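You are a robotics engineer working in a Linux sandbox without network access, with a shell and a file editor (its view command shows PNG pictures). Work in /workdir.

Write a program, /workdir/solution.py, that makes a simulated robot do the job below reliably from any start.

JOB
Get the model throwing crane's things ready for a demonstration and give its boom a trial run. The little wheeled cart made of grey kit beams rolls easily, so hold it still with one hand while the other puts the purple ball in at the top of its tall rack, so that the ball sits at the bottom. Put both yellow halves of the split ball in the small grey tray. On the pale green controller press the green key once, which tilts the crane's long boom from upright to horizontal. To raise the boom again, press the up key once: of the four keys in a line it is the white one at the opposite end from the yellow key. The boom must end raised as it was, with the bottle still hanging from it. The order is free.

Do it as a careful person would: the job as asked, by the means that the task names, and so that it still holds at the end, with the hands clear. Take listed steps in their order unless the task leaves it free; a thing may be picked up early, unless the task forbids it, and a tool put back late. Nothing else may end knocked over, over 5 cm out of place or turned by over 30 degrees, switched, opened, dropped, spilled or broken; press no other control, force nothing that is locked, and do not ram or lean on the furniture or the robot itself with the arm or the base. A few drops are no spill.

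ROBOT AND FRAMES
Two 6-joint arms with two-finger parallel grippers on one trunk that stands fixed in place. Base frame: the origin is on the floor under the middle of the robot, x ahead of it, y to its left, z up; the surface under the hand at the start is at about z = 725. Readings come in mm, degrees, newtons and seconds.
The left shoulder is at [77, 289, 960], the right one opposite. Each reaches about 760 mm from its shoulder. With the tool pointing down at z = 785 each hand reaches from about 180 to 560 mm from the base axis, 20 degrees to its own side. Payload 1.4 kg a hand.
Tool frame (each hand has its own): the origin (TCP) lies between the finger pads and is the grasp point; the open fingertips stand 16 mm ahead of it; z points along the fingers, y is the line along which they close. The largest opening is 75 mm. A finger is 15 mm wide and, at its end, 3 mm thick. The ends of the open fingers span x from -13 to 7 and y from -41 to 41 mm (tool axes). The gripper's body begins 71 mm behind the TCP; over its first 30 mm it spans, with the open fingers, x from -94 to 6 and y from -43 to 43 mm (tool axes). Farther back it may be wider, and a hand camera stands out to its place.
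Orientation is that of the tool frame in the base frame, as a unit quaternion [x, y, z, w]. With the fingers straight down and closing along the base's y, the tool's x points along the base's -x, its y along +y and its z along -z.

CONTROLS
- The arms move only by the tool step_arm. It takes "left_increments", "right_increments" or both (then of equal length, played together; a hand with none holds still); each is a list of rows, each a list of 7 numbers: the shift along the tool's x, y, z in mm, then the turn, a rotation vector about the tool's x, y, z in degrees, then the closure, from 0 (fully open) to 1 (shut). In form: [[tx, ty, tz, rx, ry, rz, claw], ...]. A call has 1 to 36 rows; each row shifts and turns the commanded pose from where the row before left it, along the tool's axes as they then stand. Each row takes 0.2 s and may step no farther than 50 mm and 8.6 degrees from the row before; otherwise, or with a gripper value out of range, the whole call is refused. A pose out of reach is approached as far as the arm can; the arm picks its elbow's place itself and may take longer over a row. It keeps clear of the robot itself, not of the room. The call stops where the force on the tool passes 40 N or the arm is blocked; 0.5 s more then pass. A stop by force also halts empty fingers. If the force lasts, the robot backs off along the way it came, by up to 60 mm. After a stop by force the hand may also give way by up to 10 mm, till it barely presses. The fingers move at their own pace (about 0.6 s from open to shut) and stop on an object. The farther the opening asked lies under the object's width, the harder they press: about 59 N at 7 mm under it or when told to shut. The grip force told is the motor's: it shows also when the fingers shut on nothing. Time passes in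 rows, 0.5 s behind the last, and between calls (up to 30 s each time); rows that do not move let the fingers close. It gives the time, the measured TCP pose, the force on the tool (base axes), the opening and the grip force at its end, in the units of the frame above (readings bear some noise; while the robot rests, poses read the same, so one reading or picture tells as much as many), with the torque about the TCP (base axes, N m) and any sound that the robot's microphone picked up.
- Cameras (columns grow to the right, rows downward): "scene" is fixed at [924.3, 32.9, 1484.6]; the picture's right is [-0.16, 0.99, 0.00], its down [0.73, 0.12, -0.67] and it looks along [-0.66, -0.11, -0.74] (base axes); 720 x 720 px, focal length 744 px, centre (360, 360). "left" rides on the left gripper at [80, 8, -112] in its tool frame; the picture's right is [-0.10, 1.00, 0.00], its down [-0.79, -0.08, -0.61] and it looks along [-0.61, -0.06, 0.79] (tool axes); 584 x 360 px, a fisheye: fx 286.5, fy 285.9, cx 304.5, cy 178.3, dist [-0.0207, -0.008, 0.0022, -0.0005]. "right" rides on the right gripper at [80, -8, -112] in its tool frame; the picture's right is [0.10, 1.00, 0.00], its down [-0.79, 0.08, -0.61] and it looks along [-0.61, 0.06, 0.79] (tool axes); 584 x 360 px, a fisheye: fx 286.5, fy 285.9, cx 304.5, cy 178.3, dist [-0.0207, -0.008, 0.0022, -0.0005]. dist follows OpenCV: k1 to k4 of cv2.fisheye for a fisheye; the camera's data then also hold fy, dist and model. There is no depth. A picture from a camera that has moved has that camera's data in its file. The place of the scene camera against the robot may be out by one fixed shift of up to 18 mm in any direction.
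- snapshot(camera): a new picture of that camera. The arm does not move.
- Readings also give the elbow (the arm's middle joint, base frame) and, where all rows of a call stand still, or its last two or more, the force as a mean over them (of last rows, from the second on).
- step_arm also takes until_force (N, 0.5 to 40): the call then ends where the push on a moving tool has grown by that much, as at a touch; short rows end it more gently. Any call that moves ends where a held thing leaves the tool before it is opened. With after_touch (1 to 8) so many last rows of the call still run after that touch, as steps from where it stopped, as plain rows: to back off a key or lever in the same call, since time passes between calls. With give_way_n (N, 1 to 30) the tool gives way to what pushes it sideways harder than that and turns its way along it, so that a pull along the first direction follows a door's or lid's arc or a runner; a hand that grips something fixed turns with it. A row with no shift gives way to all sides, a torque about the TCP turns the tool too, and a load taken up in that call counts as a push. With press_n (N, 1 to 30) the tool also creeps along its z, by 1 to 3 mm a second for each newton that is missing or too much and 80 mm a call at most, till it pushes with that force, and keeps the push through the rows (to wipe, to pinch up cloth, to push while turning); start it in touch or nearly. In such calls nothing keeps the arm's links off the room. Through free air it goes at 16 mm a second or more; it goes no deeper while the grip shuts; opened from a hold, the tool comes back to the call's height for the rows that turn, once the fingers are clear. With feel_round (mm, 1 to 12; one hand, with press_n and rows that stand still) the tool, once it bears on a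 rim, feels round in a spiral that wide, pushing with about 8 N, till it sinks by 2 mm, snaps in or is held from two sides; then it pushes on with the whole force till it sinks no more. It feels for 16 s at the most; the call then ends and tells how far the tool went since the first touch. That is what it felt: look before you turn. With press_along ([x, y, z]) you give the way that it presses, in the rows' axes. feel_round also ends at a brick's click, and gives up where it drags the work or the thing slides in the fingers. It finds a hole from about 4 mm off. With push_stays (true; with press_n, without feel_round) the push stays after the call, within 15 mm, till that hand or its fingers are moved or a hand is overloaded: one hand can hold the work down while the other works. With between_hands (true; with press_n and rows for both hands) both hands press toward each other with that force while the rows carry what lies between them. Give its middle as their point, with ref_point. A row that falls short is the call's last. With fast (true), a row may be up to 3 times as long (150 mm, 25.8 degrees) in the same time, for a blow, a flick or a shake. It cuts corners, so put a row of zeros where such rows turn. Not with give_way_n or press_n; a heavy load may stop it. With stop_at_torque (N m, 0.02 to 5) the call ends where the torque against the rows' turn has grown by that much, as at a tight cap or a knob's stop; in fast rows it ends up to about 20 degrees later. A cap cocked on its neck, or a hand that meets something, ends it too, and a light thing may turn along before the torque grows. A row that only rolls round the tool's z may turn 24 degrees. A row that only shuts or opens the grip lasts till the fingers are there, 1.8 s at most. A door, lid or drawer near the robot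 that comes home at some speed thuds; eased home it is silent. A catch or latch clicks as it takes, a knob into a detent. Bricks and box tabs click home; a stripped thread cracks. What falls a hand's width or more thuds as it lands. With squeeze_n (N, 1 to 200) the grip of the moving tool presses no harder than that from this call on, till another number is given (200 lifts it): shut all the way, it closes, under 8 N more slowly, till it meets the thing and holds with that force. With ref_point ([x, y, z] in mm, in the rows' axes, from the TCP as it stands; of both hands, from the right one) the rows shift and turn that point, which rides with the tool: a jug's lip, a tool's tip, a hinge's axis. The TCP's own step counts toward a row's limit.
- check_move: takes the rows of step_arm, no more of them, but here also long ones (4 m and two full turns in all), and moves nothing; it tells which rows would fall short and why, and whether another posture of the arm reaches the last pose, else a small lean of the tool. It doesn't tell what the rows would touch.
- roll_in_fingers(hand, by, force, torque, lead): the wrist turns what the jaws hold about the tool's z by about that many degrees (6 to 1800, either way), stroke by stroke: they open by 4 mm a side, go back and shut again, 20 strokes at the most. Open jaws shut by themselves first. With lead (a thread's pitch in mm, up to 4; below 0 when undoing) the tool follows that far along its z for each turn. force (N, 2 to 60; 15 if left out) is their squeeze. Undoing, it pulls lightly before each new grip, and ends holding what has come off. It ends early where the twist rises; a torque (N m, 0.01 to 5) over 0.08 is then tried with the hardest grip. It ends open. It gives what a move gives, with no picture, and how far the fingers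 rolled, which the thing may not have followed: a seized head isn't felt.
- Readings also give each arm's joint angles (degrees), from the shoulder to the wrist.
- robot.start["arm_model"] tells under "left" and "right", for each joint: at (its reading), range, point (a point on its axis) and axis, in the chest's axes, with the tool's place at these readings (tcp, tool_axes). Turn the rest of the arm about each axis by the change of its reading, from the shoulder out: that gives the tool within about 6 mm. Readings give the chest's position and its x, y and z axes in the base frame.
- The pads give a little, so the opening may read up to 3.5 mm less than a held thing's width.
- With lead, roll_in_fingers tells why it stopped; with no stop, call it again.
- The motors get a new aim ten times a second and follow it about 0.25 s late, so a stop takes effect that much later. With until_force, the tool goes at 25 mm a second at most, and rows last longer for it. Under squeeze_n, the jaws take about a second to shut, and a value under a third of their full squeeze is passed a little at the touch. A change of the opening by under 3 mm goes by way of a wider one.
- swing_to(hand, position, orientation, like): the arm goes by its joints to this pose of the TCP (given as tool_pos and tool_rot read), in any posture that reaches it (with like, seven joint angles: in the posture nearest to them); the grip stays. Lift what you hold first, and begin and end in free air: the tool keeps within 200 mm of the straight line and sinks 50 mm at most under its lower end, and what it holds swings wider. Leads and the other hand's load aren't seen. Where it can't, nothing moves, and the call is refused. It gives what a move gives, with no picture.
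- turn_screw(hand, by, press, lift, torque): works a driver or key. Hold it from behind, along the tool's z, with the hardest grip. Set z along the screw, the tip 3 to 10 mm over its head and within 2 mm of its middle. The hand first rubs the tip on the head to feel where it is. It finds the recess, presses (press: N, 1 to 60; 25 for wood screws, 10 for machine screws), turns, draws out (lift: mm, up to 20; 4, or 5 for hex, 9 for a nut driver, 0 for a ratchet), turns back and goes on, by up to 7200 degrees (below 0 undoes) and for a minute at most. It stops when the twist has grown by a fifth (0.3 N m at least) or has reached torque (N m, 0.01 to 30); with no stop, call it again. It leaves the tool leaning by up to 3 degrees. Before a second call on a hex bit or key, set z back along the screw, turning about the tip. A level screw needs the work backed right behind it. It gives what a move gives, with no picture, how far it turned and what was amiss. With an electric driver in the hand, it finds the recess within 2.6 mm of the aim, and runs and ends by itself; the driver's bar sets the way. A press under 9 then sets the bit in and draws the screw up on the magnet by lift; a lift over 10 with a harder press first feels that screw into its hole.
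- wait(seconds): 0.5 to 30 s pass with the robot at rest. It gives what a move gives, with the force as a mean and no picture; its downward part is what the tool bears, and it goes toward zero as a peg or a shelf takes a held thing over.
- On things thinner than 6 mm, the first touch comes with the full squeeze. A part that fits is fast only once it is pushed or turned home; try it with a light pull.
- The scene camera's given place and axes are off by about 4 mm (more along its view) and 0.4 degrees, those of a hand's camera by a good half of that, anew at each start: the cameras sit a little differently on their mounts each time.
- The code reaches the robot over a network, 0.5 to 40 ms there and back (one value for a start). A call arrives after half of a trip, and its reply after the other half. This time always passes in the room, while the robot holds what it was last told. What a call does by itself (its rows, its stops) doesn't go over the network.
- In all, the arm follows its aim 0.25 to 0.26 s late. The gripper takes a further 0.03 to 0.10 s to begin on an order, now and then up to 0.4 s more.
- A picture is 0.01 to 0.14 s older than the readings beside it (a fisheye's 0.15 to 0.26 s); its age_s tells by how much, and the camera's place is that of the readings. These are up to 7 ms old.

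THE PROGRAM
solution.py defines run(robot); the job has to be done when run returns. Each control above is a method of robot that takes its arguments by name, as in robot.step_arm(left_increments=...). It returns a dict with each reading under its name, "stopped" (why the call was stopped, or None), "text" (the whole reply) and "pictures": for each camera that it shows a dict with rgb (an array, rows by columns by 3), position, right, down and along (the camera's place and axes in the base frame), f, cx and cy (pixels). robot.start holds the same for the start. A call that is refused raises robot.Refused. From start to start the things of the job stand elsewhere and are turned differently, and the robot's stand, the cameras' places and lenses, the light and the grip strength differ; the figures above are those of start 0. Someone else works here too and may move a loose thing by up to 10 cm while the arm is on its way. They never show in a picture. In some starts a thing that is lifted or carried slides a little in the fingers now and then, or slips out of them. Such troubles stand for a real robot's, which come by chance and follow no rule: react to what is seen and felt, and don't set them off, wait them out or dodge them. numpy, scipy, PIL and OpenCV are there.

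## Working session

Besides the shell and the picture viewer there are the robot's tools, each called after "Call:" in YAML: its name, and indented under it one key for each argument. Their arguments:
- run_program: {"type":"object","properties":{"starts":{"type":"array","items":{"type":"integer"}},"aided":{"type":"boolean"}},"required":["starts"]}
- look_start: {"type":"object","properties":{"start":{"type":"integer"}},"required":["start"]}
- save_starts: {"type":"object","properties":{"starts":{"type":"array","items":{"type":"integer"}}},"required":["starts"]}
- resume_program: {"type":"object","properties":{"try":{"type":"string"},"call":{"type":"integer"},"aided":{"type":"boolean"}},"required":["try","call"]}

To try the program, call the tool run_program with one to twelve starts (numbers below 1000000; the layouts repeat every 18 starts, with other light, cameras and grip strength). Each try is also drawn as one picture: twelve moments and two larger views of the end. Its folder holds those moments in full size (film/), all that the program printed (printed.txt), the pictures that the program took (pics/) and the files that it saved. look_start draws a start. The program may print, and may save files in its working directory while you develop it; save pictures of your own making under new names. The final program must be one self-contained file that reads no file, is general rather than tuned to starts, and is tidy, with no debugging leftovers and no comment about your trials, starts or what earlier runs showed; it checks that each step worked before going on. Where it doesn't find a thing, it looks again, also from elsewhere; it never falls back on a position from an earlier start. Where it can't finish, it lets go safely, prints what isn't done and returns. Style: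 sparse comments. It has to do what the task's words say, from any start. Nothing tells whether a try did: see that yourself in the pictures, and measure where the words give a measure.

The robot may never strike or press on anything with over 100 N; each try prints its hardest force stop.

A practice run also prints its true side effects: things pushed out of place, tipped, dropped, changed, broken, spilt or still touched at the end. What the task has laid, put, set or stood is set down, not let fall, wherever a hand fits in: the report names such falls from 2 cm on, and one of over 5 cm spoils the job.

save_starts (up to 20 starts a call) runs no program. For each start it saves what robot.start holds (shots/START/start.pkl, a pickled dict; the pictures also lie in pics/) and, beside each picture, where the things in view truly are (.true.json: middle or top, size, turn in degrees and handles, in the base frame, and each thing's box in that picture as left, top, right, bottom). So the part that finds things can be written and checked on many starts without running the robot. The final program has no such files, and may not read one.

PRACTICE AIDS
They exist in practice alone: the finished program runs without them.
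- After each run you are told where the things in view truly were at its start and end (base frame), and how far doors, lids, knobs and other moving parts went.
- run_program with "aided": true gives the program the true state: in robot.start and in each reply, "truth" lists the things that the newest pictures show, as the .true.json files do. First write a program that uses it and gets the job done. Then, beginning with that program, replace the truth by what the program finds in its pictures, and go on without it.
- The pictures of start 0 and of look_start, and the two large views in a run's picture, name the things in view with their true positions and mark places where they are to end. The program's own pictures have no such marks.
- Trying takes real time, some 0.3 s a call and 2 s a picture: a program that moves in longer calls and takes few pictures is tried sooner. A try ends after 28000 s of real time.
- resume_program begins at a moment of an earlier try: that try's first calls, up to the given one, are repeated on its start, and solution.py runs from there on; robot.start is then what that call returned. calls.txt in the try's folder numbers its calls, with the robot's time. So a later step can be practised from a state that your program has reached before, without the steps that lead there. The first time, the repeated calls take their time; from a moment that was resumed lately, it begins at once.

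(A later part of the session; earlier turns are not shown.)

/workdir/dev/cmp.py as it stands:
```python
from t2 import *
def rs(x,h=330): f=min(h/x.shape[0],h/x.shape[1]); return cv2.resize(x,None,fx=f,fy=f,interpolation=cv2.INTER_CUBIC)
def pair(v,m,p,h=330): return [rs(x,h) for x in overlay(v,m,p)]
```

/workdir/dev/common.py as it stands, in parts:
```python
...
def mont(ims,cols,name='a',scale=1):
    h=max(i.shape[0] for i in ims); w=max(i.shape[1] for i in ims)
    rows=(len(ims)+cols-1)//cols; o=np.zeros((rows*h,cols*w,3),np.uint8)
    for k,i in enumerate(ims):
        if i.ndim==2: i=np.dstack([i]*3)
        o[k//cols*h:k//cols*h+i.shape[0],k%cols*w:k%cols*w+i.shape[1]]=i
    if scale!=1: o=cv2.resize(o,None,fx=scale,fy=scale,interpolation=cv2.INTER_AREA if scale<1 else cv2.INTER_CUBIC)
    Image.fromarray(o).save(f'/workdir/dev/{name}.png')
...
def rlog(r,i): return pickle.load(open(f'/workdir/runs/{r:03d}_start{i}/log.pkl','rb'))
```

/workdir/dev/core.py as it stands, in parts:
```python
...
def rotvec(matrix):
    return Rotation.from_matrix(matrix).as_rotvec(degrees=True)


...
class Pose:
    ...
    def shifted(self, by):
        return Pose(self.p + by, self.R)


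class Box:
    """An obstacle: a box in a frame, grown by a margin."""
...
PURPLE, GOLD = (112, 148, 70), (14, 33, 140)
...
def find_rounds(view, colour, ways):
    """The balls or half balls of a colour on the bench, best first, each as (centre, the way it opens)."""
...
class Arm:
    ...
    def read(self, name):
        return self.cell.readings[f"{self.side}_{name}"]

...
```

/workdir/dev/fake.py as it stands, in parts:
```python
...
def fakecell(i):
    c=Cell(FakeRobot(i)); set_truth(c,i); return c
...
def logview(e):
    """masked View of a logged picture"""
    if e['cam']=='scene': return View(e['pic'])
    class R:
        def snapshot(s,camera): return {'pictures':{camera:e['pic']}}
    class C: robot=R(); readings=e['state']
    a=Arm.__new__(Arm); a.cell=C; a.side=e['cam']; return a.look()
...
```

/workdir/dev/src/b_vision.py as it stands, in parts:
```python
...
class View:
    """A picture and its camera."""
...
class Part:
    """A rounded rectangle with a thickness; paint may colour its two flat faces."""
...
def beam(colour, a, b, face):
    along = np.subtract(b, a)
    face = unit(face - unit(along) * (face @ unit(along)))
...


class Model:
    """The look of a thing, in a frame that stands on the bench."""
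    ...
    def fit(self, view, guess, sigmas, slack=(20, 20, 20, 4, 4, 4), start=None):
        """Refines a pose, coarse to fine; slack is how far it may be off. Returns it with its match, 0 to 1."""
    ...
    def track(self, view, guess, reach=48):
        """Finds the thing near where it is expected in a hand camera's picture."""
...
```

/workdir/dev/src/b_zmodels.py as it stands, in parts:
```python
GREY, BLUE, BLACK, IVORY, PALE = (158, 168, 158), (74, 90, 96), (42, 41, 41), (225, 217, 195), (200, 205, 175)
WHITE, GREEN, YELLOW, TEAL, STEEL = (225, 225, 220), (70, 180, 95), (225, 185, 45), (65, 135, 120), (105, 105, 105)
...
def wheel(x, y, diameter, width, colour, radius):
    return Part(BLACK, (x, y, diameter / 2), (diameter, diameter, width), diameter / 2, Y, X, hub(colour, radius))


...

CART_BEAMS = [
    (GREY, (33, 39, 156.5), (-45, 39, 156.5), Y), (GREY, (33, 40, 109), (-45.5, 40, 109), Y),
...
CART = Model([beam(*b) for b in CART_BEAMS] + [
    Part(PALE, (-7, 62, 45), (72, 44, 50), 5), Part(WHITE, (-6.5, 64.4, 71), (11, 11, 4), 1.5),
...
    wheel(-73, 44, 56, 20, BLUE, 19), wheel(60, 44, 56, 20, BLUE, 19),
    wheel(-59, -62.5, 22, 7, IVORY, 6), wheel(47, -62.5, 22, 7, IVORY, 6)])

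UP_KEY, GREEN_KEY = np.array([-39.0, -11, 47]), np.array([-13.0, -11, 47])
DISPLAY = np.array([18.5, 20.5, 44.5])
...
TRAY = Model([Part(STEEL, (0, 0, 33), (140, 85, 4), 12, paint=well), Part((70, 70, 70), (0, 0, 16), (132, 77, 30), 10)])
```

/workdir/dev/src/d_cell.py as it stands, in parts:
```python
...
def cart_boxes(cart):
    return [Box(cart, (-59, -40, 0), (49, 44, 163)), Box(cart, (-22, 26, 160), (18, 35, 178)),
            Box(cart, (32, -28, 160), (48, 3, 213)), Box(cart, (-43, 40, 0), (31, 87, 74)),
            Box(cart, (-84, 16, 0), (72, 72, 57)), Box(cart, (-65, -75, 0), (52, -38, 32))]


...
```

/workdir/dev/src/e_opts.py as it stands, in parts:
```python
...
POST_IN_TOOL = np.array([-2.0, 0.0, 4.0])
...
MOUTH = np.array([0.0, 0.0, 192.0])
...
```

```bash
cd /workdir/dev; python3 - <<'E'
p='src/b_vision.py'; s=open(p).read()
s=s.replace("WID, THK, HOLE, DARK = 9.2, 8.0, 2.7, 0.42\n\n\n","").replace("< HOLE - 0.2","< 2.5").replace("< HOLE","< 2.7").replace("* DARK","* 0.48")
s=s.replace("(np.linalg.norm(along) + WID, WID, THK), WID / 2,","(np.linalg.norm(along) + 9.4, 9.4, 7.8), 4.7,")
open(p,'w').write(s)
p='src/b_zmodels.py'; s=open(p).read()
a=s.index("CART_BEAMS = ["); b=s.index("UP_KEY, GREEN_KEY =")
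s=s[:a]+'''CART_BEAMS = [
    (GREY, (33, 39, 156.5), (-45, 39, 156.5), Y), (GREY, (33, 40, 109), (-45.5, 40, 109), Y),
    (IVORY, (15, 31, 170), (15, 31, 52), Y), (IVORY, (-15.5, 30.5, 170), (-15.5, 31.5, 52), Y),
    (BLACK, (-47.5, 32, 155.5), (-50.5, -26, 155.5), X), (BLUE, (-47.5, 33, 108.5), (-50.5, -25, 108.5), X),
    (BLACK, (37, 32, 155.5), (40, -26, 155.5), X), (BLUE, (37, 33, 108.5), (40, -25, 108.5), X),
    (GREY, (-54.5, -35, 158), (-54.5, -27, 12.5), X), (GREY, (44, -35, 158.5), (38.5, -28, 13), X),
    (GREY, (-49, -34.5, 156.5), (30, -34.5, 156.5), Z), (GREY, (-49.5, -33.5, 109), (29.5, -33.5, 109), Z),
    (GREY, (-51, 41.5, 57), (-51, -21.5, 39), X), (GREY, (39, 41.5, 57), (39, -21.5, 39), X),
    (GREY, (-51.5, 71.5, 28), (-51.5, -20, 28), X), (GREY, (39, 71.5, 28), (39, -20, 28), X),
    (BLUE, (-51.5, -35.5, 12), (-51, -60, 10), X), (BLUE, (39, -35, 11.5), (39, -60.5, 9.5), X),
    (BLACK, (-33, -2, 125), (-33, 1, 50), X), (BLACK, (35.5, -2.5, 164.5), (32.5, 0.5, 49.5), X),
    (BLUE, (43, -23, 208), (43, -22, 149), X), (GREY, (43, -4, 194), (46, -3, 108), X),
    (BLACK, (32, -29, 54), (-34, -29, 54), Z)]
CART = Model([beam(*b) for b in CART_BEAMS] + [
    Part(PALE, (-7, 62, 45), (72, 44, 50), 5), Part(WHITE, (-6.5, 64.4, 71), (11, 11, 4), 1.5),
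    Part(BLACK, (-6.5, 0, 43), (84, 60, 4), 1), Part((255, 255, 255), (1, -42.5, 23.5), (9, 9, 4), 4.5, X, Y),
    wheel(-73, 44, 56, 20, BLUE, 19), wheel(60, 44, 56, 20, BLUE, 19),
    wheel(-59, -62.5, 22, 7, IVORY, 6), wheel(47, -62.5, 22, 7, IVORY, 6)])

'''+s[b:]
open(p,'w').write(s)
p='src/d_cell.py'; s=open(p).read()
s=s.replace("Box(cart, (-55, -39, 0), (42, 41, 162))","Box(cart, (-59, -40, 0), (49, 44, 163))").replace("Box(cart, (28, -28, 160), (43, 6, 211))","Box(cart, (32, -28, 160), (48, 3, 213))")
open(p,'w').write(s)
p='src/e_opts.py'; s=open(p).read()
s=s.replace("POST = np.array([-51.5, -35.0, 78.0])","POST = np.array([-54.5, -30.5, 78.0])")
open(p,'w').write(s)
E
./build.sh
cat > /tmp/v.py <<'E'
import sys; sys.path.insert(0,'/workdir/dev')
from cmp import *
ims=[]
for i in (0,1,4,7):
    c=fakecell(i); v=View(c.robot.start['pictures']['scene']); b=find_rounds(v,PURPLE,(0,))[0][0]; g=c.tray.shifted((b-c.ball)*[1,1,0])
    p,s=TRAY.fit(v,g,(2,1.3),(5,5,1,.4,.4,2)); print(i,s,p.p-g.p); ims+=pair(v,TRAY,p,280)
for r,i,k in ((5,0,4),(5,3,4),(5,16,5),(7,0,5)):
    c=fakecell(i); v=logview(rlog(r,i)[k]); p,s=TRAY.track(v,c.tray); print(i,s,p.p-c.tray.p,rotvec(p.R@c.tray.R.T)); ims+=pair(v,TRAY,p,280)
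mont(ims,4)
E
python3 /tmp/v.py
```

```text
0 0.0915997326374054 [-0.9  2.4 -0. ]
1 0.5932696461677551 [0.1 4.5 0.5]
4 0.6921868920326233 [-0.8  3.4  0.6]
7 -0.1837218850851059 [ 0.2  1.1 -0.5]
0 0.6317593455314636 [  4.7 -12.7   5. ] [-0.1 -2.2  0.5]
3 0.6620503067970276 [0.4 6.2 5.2] [ 3.6 -0.2 -2. ]
16 0.6777514219284058 [-0.5 -6.   0.2] [ 1.  -0.5  0.7]
0 0.32642486691474915 [  2.  -14.5  -6.5] [-4.3  1.3  1.7]
```

View /workdir/dev/a.png

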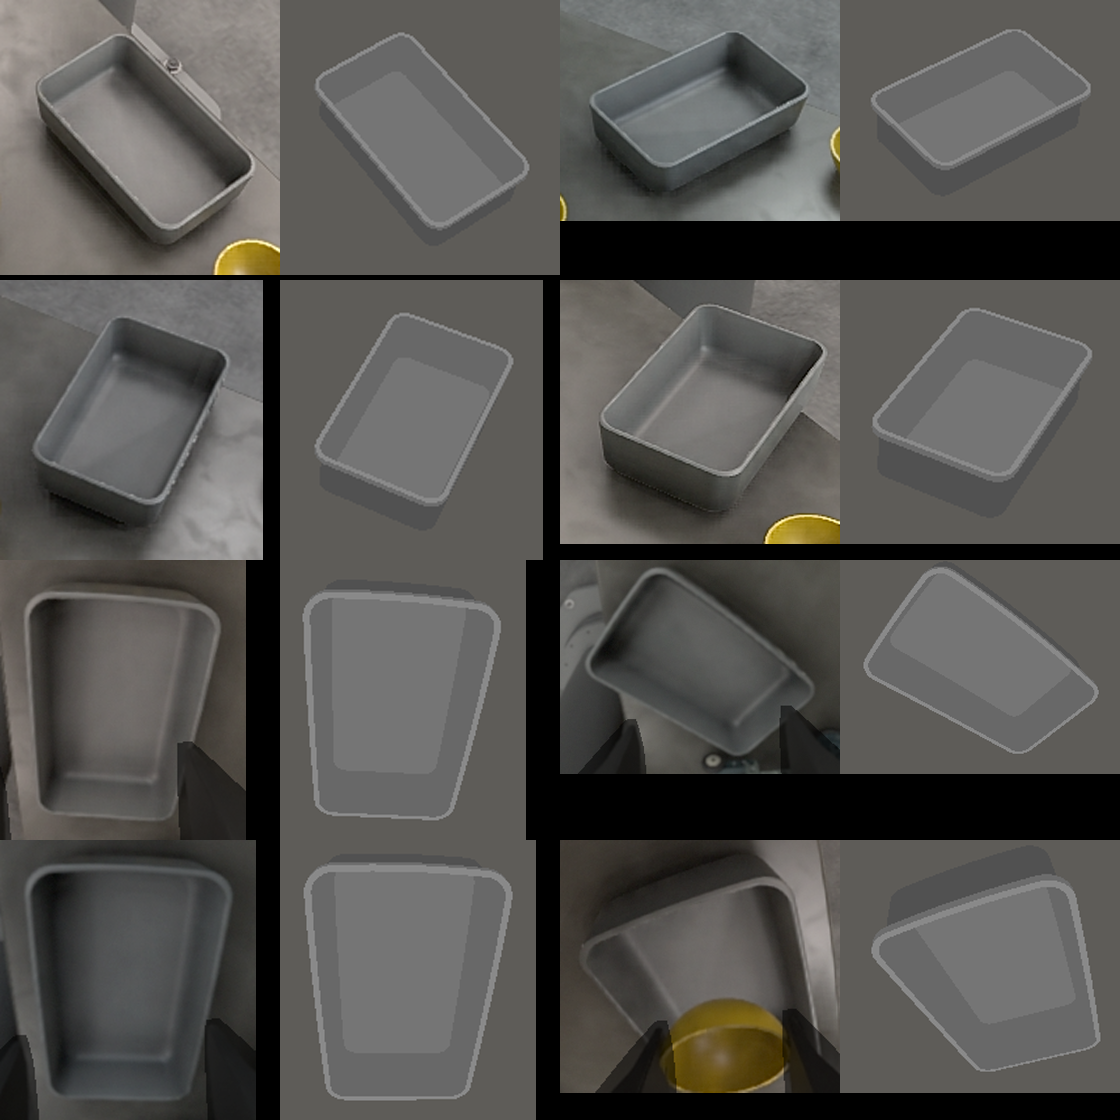

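```bash
cd /workdir; ls; ls dev dev/src runs; wc -l dev/src/*.py; cat dev/src/a_geom.py dev/src/b_vision.py
```

```text
dev
pics
runs
shots
solution.py
start0
dev:
__pycache__
a.png
b.png
build.sh
calls.py
cartB.pkl
cartP.pkl
cartparts.pkl
cmp.py
common.py
core.py
e1.py
e2.py
fake.py
harness.py
jerr.py
kin.py
m0.png
m1.png
m2.png
mk.sh
mleft.png
mright.png
ortho.py
refine.py
refine2.py
refine3.py
show.py
src
t1.py
t2.py
t3.py
t4.py
use.sh
x1.py
x2.py
x3.py
x4.py
xlib.py

dev/src:
a_geom.py
b_vision.py
b_wround.py
b_zmodels.py
c_arm.py
d_cell.py
e_opts.py

runs:
002_start0
003_start2
004_start2
005_start0
005_start16
005_start3
006_start0
007_start0
008_start1
009_start0
010_start0
   97 dev/src/a_geom.py
  238 dev/src/b_vision.py
   65 dev/src/b_wround.py
   77 dev/src/b_zmodels.py
  208 dev/src/c_arm.py
   49 dev/src/d_cell.py
   55 dev/src/e_opts.py
  789 total
"""Loads the ball cart, clears the split ball into the tray and gives the crane's boom a trial run.

Lengths are in mm and angles in degrees. The scene camera gives the rough layout; every grasp and
key press is then aimed with the hand's own camera, since the arm's readings are a few degrees off.
"""
import itertools

import cv2
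import numpy as np
from scipy import ndimage
from scipy.optimize import least_squares
from scipy.spatial.transform import Rotation

TABLE = 725.0
RADIUS = 26.0
UP = np.array([0.0, 0.0, 1.0])


class Trouble(Exception):
    """A step did not work."""


# ---------------------------------------------------------------- geometry

def unit(v):
    v = np.asarray(v, float)
    return v / np.linalg.norm(v, axis=-1, keepdims=True)


def turn(rotvec):
    return Rotation.from_rotvec(rotvec, degrees=True).as_matrix()


def rotvec(matrix):
    return Rotation.from_matrix(matrix).as_rotvec(degrees=True)


def bearing(v):
    return float(np.degrees(np.arctan2(v[1], v[0])))


def wrap(angle, period=360.0):
    return (angle + period / 2) % period - period / 2


def aim(heading, tilt, roll):
    """Tool axes: fingers down, tilted towards the heading, then rolled about themselves."""
    return turn([0, 0, heading]) @ turn([0, -tilt, 0]) @ np.diag([-1.0, 1, -1]) @ turn([0, 0, roll])


class Pose:
    def __init__(self, p, R=None):
        self.p = np.array(p, float)
        self.R = np.eye(3) if R is None else np.array(R, float)

    @classmethod
    def flat(cls, x, y, yaw):
        return cls([x, y, TABLE], turn([0, 0, yaw]))

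    @property
    def yaw(self):
        return bearing(self.R[:, 0])

    def __call__(self, points):
        return np.asarray(points, float) @ self.R.T + self.p

    def __matmul__(self, other):
        return Pose(self(other.p), self.R @ other.R)

    def inverse(self):
        return Pose(-self.p @ self.R, self.R.T)

    def shifted(self, by):
        return Pose(self.p + by, self.R)


class Box:
    """An obstacle: a box in a frame, grown by a margin."""

    def __init__(self, frame, low, high, margin=0.0):
        low, high = np.array(low, float), np.array(high, float)
        self.pose = frame @ Pose((low + high) / 2)
        self.half = (high - low) / 2
        self.margin = margin

    @classmethod
    def rod(cls, a, b, radius):
        along = np.asarray(b, float) - a
        frame = Pose(a, Rotation.align_vectors([along + 1e-9], [UP])[0].as_matrix())
        return cls(frame, (0, 0, 0), (0, 0, np.linalg.norm(along)), radius)

    def distance(self, points):
        d = np.abs((points - self.pose.p) @ self.pose.R) - self.half
        outside = np.maximum(d, 0)
        inside = np.minimum(np.maximum(np.maximum(d[..., 0], d[..., 1]), d[..., 2]), 0)
        return np.sqrt(np.einsum("...i,...i->...", outside, outside)) + inside - self.margin


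# ---------------------------------------------------------------- seeing

X, Y, Z = np.eye(3)
BENCH_COLOUR = (62, 60, 56)


class View:
    """A picture and its camera."""

    def __init__(self, picture):
        self.rgb = picture["rgb"]
        axes = np.array([picture["right"], picture["down"], picture["along"]]).T
        self.pose = Pose(picture["position"], Rotation.from_matrix(axes).as_matrix())
        self.focal = np.array([picture["f"], picture.get("fy", picture["f"])])
        self.centre = np.array([picture["cx"], picture["cy"]]) - 0.5
        self.dist = picture.get("dist")
        self.free = np.ones(self.rgb.shape[:2], np.uint8)
        if self.dist is not None:
            rows, columns = np.indices(self.free.shape)
            self.free[np.hypot(columns - self.centre[0], rows - self.centre[1]) > 1.03 * self.focal[0]] = 0

    def _stretch(self, angle):
        return np.polyval([*self.dist[::-1], 1], angle ** 2)

    def project(self, points):
        v = (np.asarray(points, float) - self.pose.p) @ self.pose.R
        if self.dist is None:
            return self.centre + self.focal * v[..., :2] / np.maximum(v[..., 2:], 1)
        off = np.linalg.norm(v[..., :2], axis=-1, keepdims=True) + 1e-9
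        angle = np.minimum(np.arctan2(off, v[..., 2:]), 1.7)
        return self.centre + self.focal * v[..., :2] / off * angle * self._stretch(angle)

    def rays(self, pixels):
        v = (np.asarray(pixels, float) - self.centre) / self.focal
        off = np.linalg.norm(v, axis=-1, keepdims=True) + 1e-9
        angle = np.arctan(off) if self.dist is None else off / self._stretch(off / self._stretch(off / self._stretch(off)))
        return np.concatenate([v / off * np.sin(angle), np.cos(angle)], -1) @ self.pose.R.T

    def at_height(self, pixels, z):
        rays = self.rays(pixels)
        return self.pose.p + rays * (z - self.pose.p[2]) / rays[..., 2:]

    def sample(self, image, points):
        return lookup(image, self.project(points))

    def hide(self, corners):
        """Marks what lies behind a convex body as not to be used."""
        share = np.linspace(0, 0.5, 3)[:, None, None, None]
        points = (corners[:, None] * share + corners[None] * (1 - share)).reshape(-1, 3)
        cv2.fillConvexPoly(self.free, cv2.convexHull(self.project(points).round().astype(np.int32)), 0)


def lookup(image, pixels):
    flat = np.asarray(pixels, np.float32).reshape(-1, 2)
    padded = np.zeros((-(-len(flat) // 256) * 256, 2), np.float32)
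    padded[:len(flat)] = flat
    values = cv2.remap(image, padded.reshape(-1, 256, 2), None, cv2.INTER_LINEAR)
    return values.reshape(-1, *image.shape[2:])[:len(flat)].reshape(pixels.shape[:-1] + image.shape[2:])


def blur(image, sigma):
    return cv2.GaussianBlur(image, (0, 0), sigma).reshape(image.shape)


def contrast(rgb, free, sigma):
    """Local contrast at one scale, which light and colour cast hardly change."""
    weight = free.astype(np.float32)[..., None]
    logs = np.log(rgb.astype(np.float32) + 25) * weight
    band = blur(logs, sigma) / (blur(weight, sigma) + 1e-4) - blur(logs, 2.5 * sigma) / (blur(weight, 2.5 * sigma) + 1e-4)
    power = blur((band ** 2).mean(2, keepdims=True) * weight, 4 * sigma) / (blur(weight, 4 * sigma) + 1e-4)
    return band / np.sqrt(power + 0.03 ** 2) * weight


class Part:
    """A rounded rectangle with a thickness; paint may colour its two flat faces."""

    def __init__(self, colour, centre, size, corner, along=X, face=Z, paint=None):
        self.colour, self.half, self.corner, self.paint = np.array(colour, float), np.array(size) / 2, corner, paint
        self.pose = Pose(centre, np.array([along, np.cross(face, along), face]).T)

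    def meet(self, eye, rays):
        """Distances, normals and colours where rays from the eye enter the part."""
        o, d = (eye - self.pose.p) @ self.pose.R, rays @ self.pose.R + 1e-9
        middle, reach = -o / d, self.half / np.abs(d)
        near, far = middle - reach, middle + reach
        core, flat = self.half[:2] - self.corner + 1e-3, d[:, :2]
        square = (flat ** 2).sum(1)
        ends = []
        for t, sign in ((near[:, :2].max(1), -1), (far[:, :2].min(1), 1)):
            at = o[:2] + flat * t[:, None]
            rel = o[:2] - np.sign(at) * core
            b = (rel * flat).sum(1)
            root = np.sqrt(np.maximum(0, b ** 2 - square * ((rel ** 2).sum(1) - self.corner ** 2)))
            ends.append(np.where((np.abs(at) > core).all(1), (sign * root - b) / square, t))
        t = np.maximum(ends[0], near[:, 2])
        hit = np.flatnonzero((t > 0) & (t < np.minimum(ends[1], far[:, 2]) - 1e-3))
        t, d, on_face = t[hit], d[hit], (near[:, 2] > ends[0])[hit]
        at = o + d * t[:, None]
        side = np.c_[at[:, :2] - np.clip(at[:, :2], -core, core), np.full(len(t), 1e-6)]
        normal = unit(np.where(on_face[:, None], -np.sign(d[:, 2:]) * Z, side))
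        colour = np.tile(self.colour, (len(t), 1))
        if self.paint and on_face.any():
            colour[on_face] = self.paint(self, at[on_face], d[on_face])
        return hit, t, normal @ self.pose.R.T, colour


def holes(part, at, direction):
    end = part.half[0] - part.corner
    offset = np.c_[wrap(at[:, 0] + end, end / round(end / 4.9) * 2), at[:, 1]]
    through = offset + direction[:, :2] * 2 * part.half[2] / np.abs(direction[:, 2:])
    inside = np.linalg.norm(offset, axis=1, keepdims=True) < 2.7
    clear = np.linalg.norm(through, axis=1, keepdims=True) < 2.5
    return np.where(inside, np.where(clear, BENCH_COLOUR, part.colour * 0.48), part.colour)


def beam(colour, a, b, face):
    along = np.subtract(b, a)
    face = unit(face - unit(along) * (face @ unit(along)))
    return Part(colour, np.add(a, b) / 2, (np.linalg.norm(along) + 9.4, 9.4, 7.8), 4.7, unit(along), face, holes)


class Model:
    """The look of a thing, in a frame that stands on the bench."""

    def __init__(self, parts):
        self.parts = parts
        signs = np.array(list(itertools.product((-1, 1), repeat=3)))
        self.corners = np.vstack([part.pose(signs * part.half) for part in parts])
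        self.middle = self.corners.mean(0)

    def render(self, pose, eye, rays):
        """Colours along the rays, which rays meet the thing, and the point of it that each shows or passes."""
        shape = rays.shape[:2]
        eye, rays = pose.inverse()(eye), rays.reshape(-1, 3) @ pose.R
        depth, image = np.full(len(rays), np.inf), np.tile(np.float32(BENCH_COLOUR), (len(rays), 1))
        for part in self.parts:
            towards = part.pose.p - eye
            cone = np.sqrt(max(0, 1 - (part.half @ part.half) / (towards @ towards)))
            near = np.flatnonzero(rays @ unit(towards) > cone - (cone == 0))
            hit, t, normal, colour = part.meet(eye, rays[near])
            front = t < depth[near[hit]]
            index = near[hit[front]]
            depth[index] = t[front]
            image[index] = colour[front] * (0.72 + 0.28 * normal[front, 2:])
        mask = np.isfinite(depth).reshape(shape)
        gap, nearest = ndimage.distance_transform_edt(~mask, return_indices=True)
        depth = np.where(mask.any(), depth.reshape(shape)[tuple(nearest)], 1.0)
        return image.reshape(*shape, 3), gap if mask.any() else gap + 1e3, eye + rays.reshape(*shape, 3) * depth[..., None]

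    def expect(self, view, pose, sigma):
        """Points of the thing that the view should show, with their contrast."""
        step = 2 if sigma > 1.9 else 1
        box, pad = view.project(pose(self.corners)), 5 * sigma
        low = np.maximum(box.min(0) - pad, 0).astype(int)
        high = np.minimum(box.max(0) + pad, view.free.shape[::-1]).astype(int)
        if (high - low).min() < 12:
            return np.zeros((0, 3)), np.zeros((0, 3))
        pixels = np.stack(np.meshgrid(np.arange(low[0], high[0], step), np.arange(low[1], high[1], step)), -1)
        image, gap, points = self.render(pose, view.pose.p, view.rays(pixels))
        free = view.free[pixels[..., 1], pixels[..., 0]]
        wanted = contrast(image, free, sigma / step)
        use = (gap <= 1.5 * sigma / step + 1) & (free > 0)
        thin = max(1, int(use.sum()) // 9000)
        return points[use][::thin], wanted[use][::thin]

    def fit(self, view, guess, sigmas, slack=(20, 20, 20, 4, 4, 4), start=None):
        """Refines a pose, coarse to fine; slack is how far it may be off. Returns it with its match, 0 to 1."""
        pose, match, slack = start or guess, 0.0, np.array(slack, float)
        for sigma in sigmas:
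            points, wanted = self.expect(view, pose, sigma)
            if len(points) < 200:
                return pose, 0.0
            seen = contrast(view.rgb, view.free, sigma)
            slope_y, slope_x = np.gradient(seen, axis=(0, 1))
            for _ in range(7):
                pivot, room = pose(self.middle), pose(points)
                pixels = view.project(room)
                moves = [room + 0.1 * a for a in (X, Y, Z)] + [room + np.cross(np.radians(0.1) * a, room - pivot) for a in (X, Y, Z)]
                flow = np.stack([view.project(m) - pixels for m in moves], -1) * 10
                J = lookup(slope_x, pixels)[..., None] * flow[:, None, 0] + lookup(slope_y, pixels)[..., None] * flow[:, None, 1]
                found = lookup(seen, pixels)
                match = float((found * wanted).sum() / np.sqrt((found ** 2).sum() * (wanted ** 2).sum() + 1e-9))
                error = wanted * max(match, 0.6) - found
                weight = 40 / len(points) / (1 + (error ** 2).mean(1, keepdims=True))
                JW = (J * weight[..., None]).reshape(-1, 6).T
                drift = np.r_[pivot - guess(self.middle), rotvec(pose.R @ guess.R.T)]
                step = 1.5 * np.linalg.solve(JW @ J.reshape(-1, 6) + np.diag(0.2 / slack ** 2),
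                                             JW @ error.ravel() - 0.2 * drift / slack ** 2)
                spin = turn(step[3:])
                pose = Pose(pivot + step[:3] + spin @ (pose.p - pivot), spin @ pose.R)
        return pose, match

    def track(self, view, guess, reach=48):
        """Finds the thing near where it is expected in a hand camera's picture."""
        points, wanted = self.expect(view, guess, 2.5)
        if len(points) < 200:
            return guess, 0.0
        stamp = np.zeros((*view.free.shape, 3), np.float32)
        u, v = np.clip(view.project(guess(points)).round().astype(int), 0, np.array(view.free.shape[::-1]) - 1).T
        stamp[v, u] = wanted
        seen = np.pad(contrast(view.rgb, view.free, 2.5), ((reach, reach), (reach, reach), (0, 0)))
        scores = cv2.matchTemplate(seen, stamp, cv2.TM_CCORR)
        middle = np.array([u.mean(), v.mean()])
        fits = []
        for row, column in peaks(scores, 3, 9):
            swing = Rotation.align_vectors([view.rays(middle + [column - reach, row - reach])], [view.rays(middle)])[0]
            start = Pose(view.pose.p + swing.apply(guess.p - view.pose.p), swing.as_matrix() @ guess.R)
            fits.append(self.fit(view, guess, (4, 2.5), start=start))
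        return self.fit(view, guess, (2, 1.3, 1.3), start=max(fits, key=lambda f: f[1])[0])

    def search(self, view, turns, tries=5):
        """Finds the thing anywhere on the bench in the scene camera's picture."""
        height, cell, side = TABLE + self.middle[2], 2.5, 64
        grid = np.stack(np.meshgrid(np.arange(20, 950, cell), np.arange(-560, 560, cell), [height]), -1)[:, :, 0]
        seen = contrast(view.sample(view.rgb, grid), view.sample(view.free, grid), 1.3)
        power = (seen ** 2).sum(2)
        patch = (grid[:2 * side + 1, :2 * side + 1] - grid[side, side])
        spot = view.at_height(view.centre + [0, 90], height)
        scores = []
        for yaw in turns:
            pose = Pose(spot - turn([0, 0, yaw]) @ self.middle, turn([0, 0, yaw]))
            image, gap, _ = self.render(pose, view.pose.p, unit(spot + patch - view.pose.p))
            use = (gap < 3).astype(np.float32)
            stamp = contrast(image, np.ones_like(use), 1.3) * use[..., None]
            energy = cv2.matchTemplate(power, use, cv2.TM_CCORR) + 0.3 * use.sum()
            scores.append(cv2.matchTemplate(seen, stamp, cv2.TM_CCORR) / np.sqrt(energy * (stamp ** 2).sum()))
        fits, slack = [], (40, 40, 8, 0.4, 0.4, 15)
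        for k, row, column in peaks(np.array(scores), tries, (3, 9, 9)):
            R = turn([0, 0, turns[k]])
            fits.append(self.fit(view, Pose(grid[row + side, column + side] - R @ self.middle, R), (4, 2.5, 2), slack))
        return self.fit(view, max(fits, key=lambda f: f[1])[0], (1.3, 1.0), slack)


def peaks(scores, count, apart):
    found = np.argwhere(scores == ndimage.maximum_filter(scores, apart))
    return found[np.argsort(-scores[tuple(found.T)])[:count]]
```

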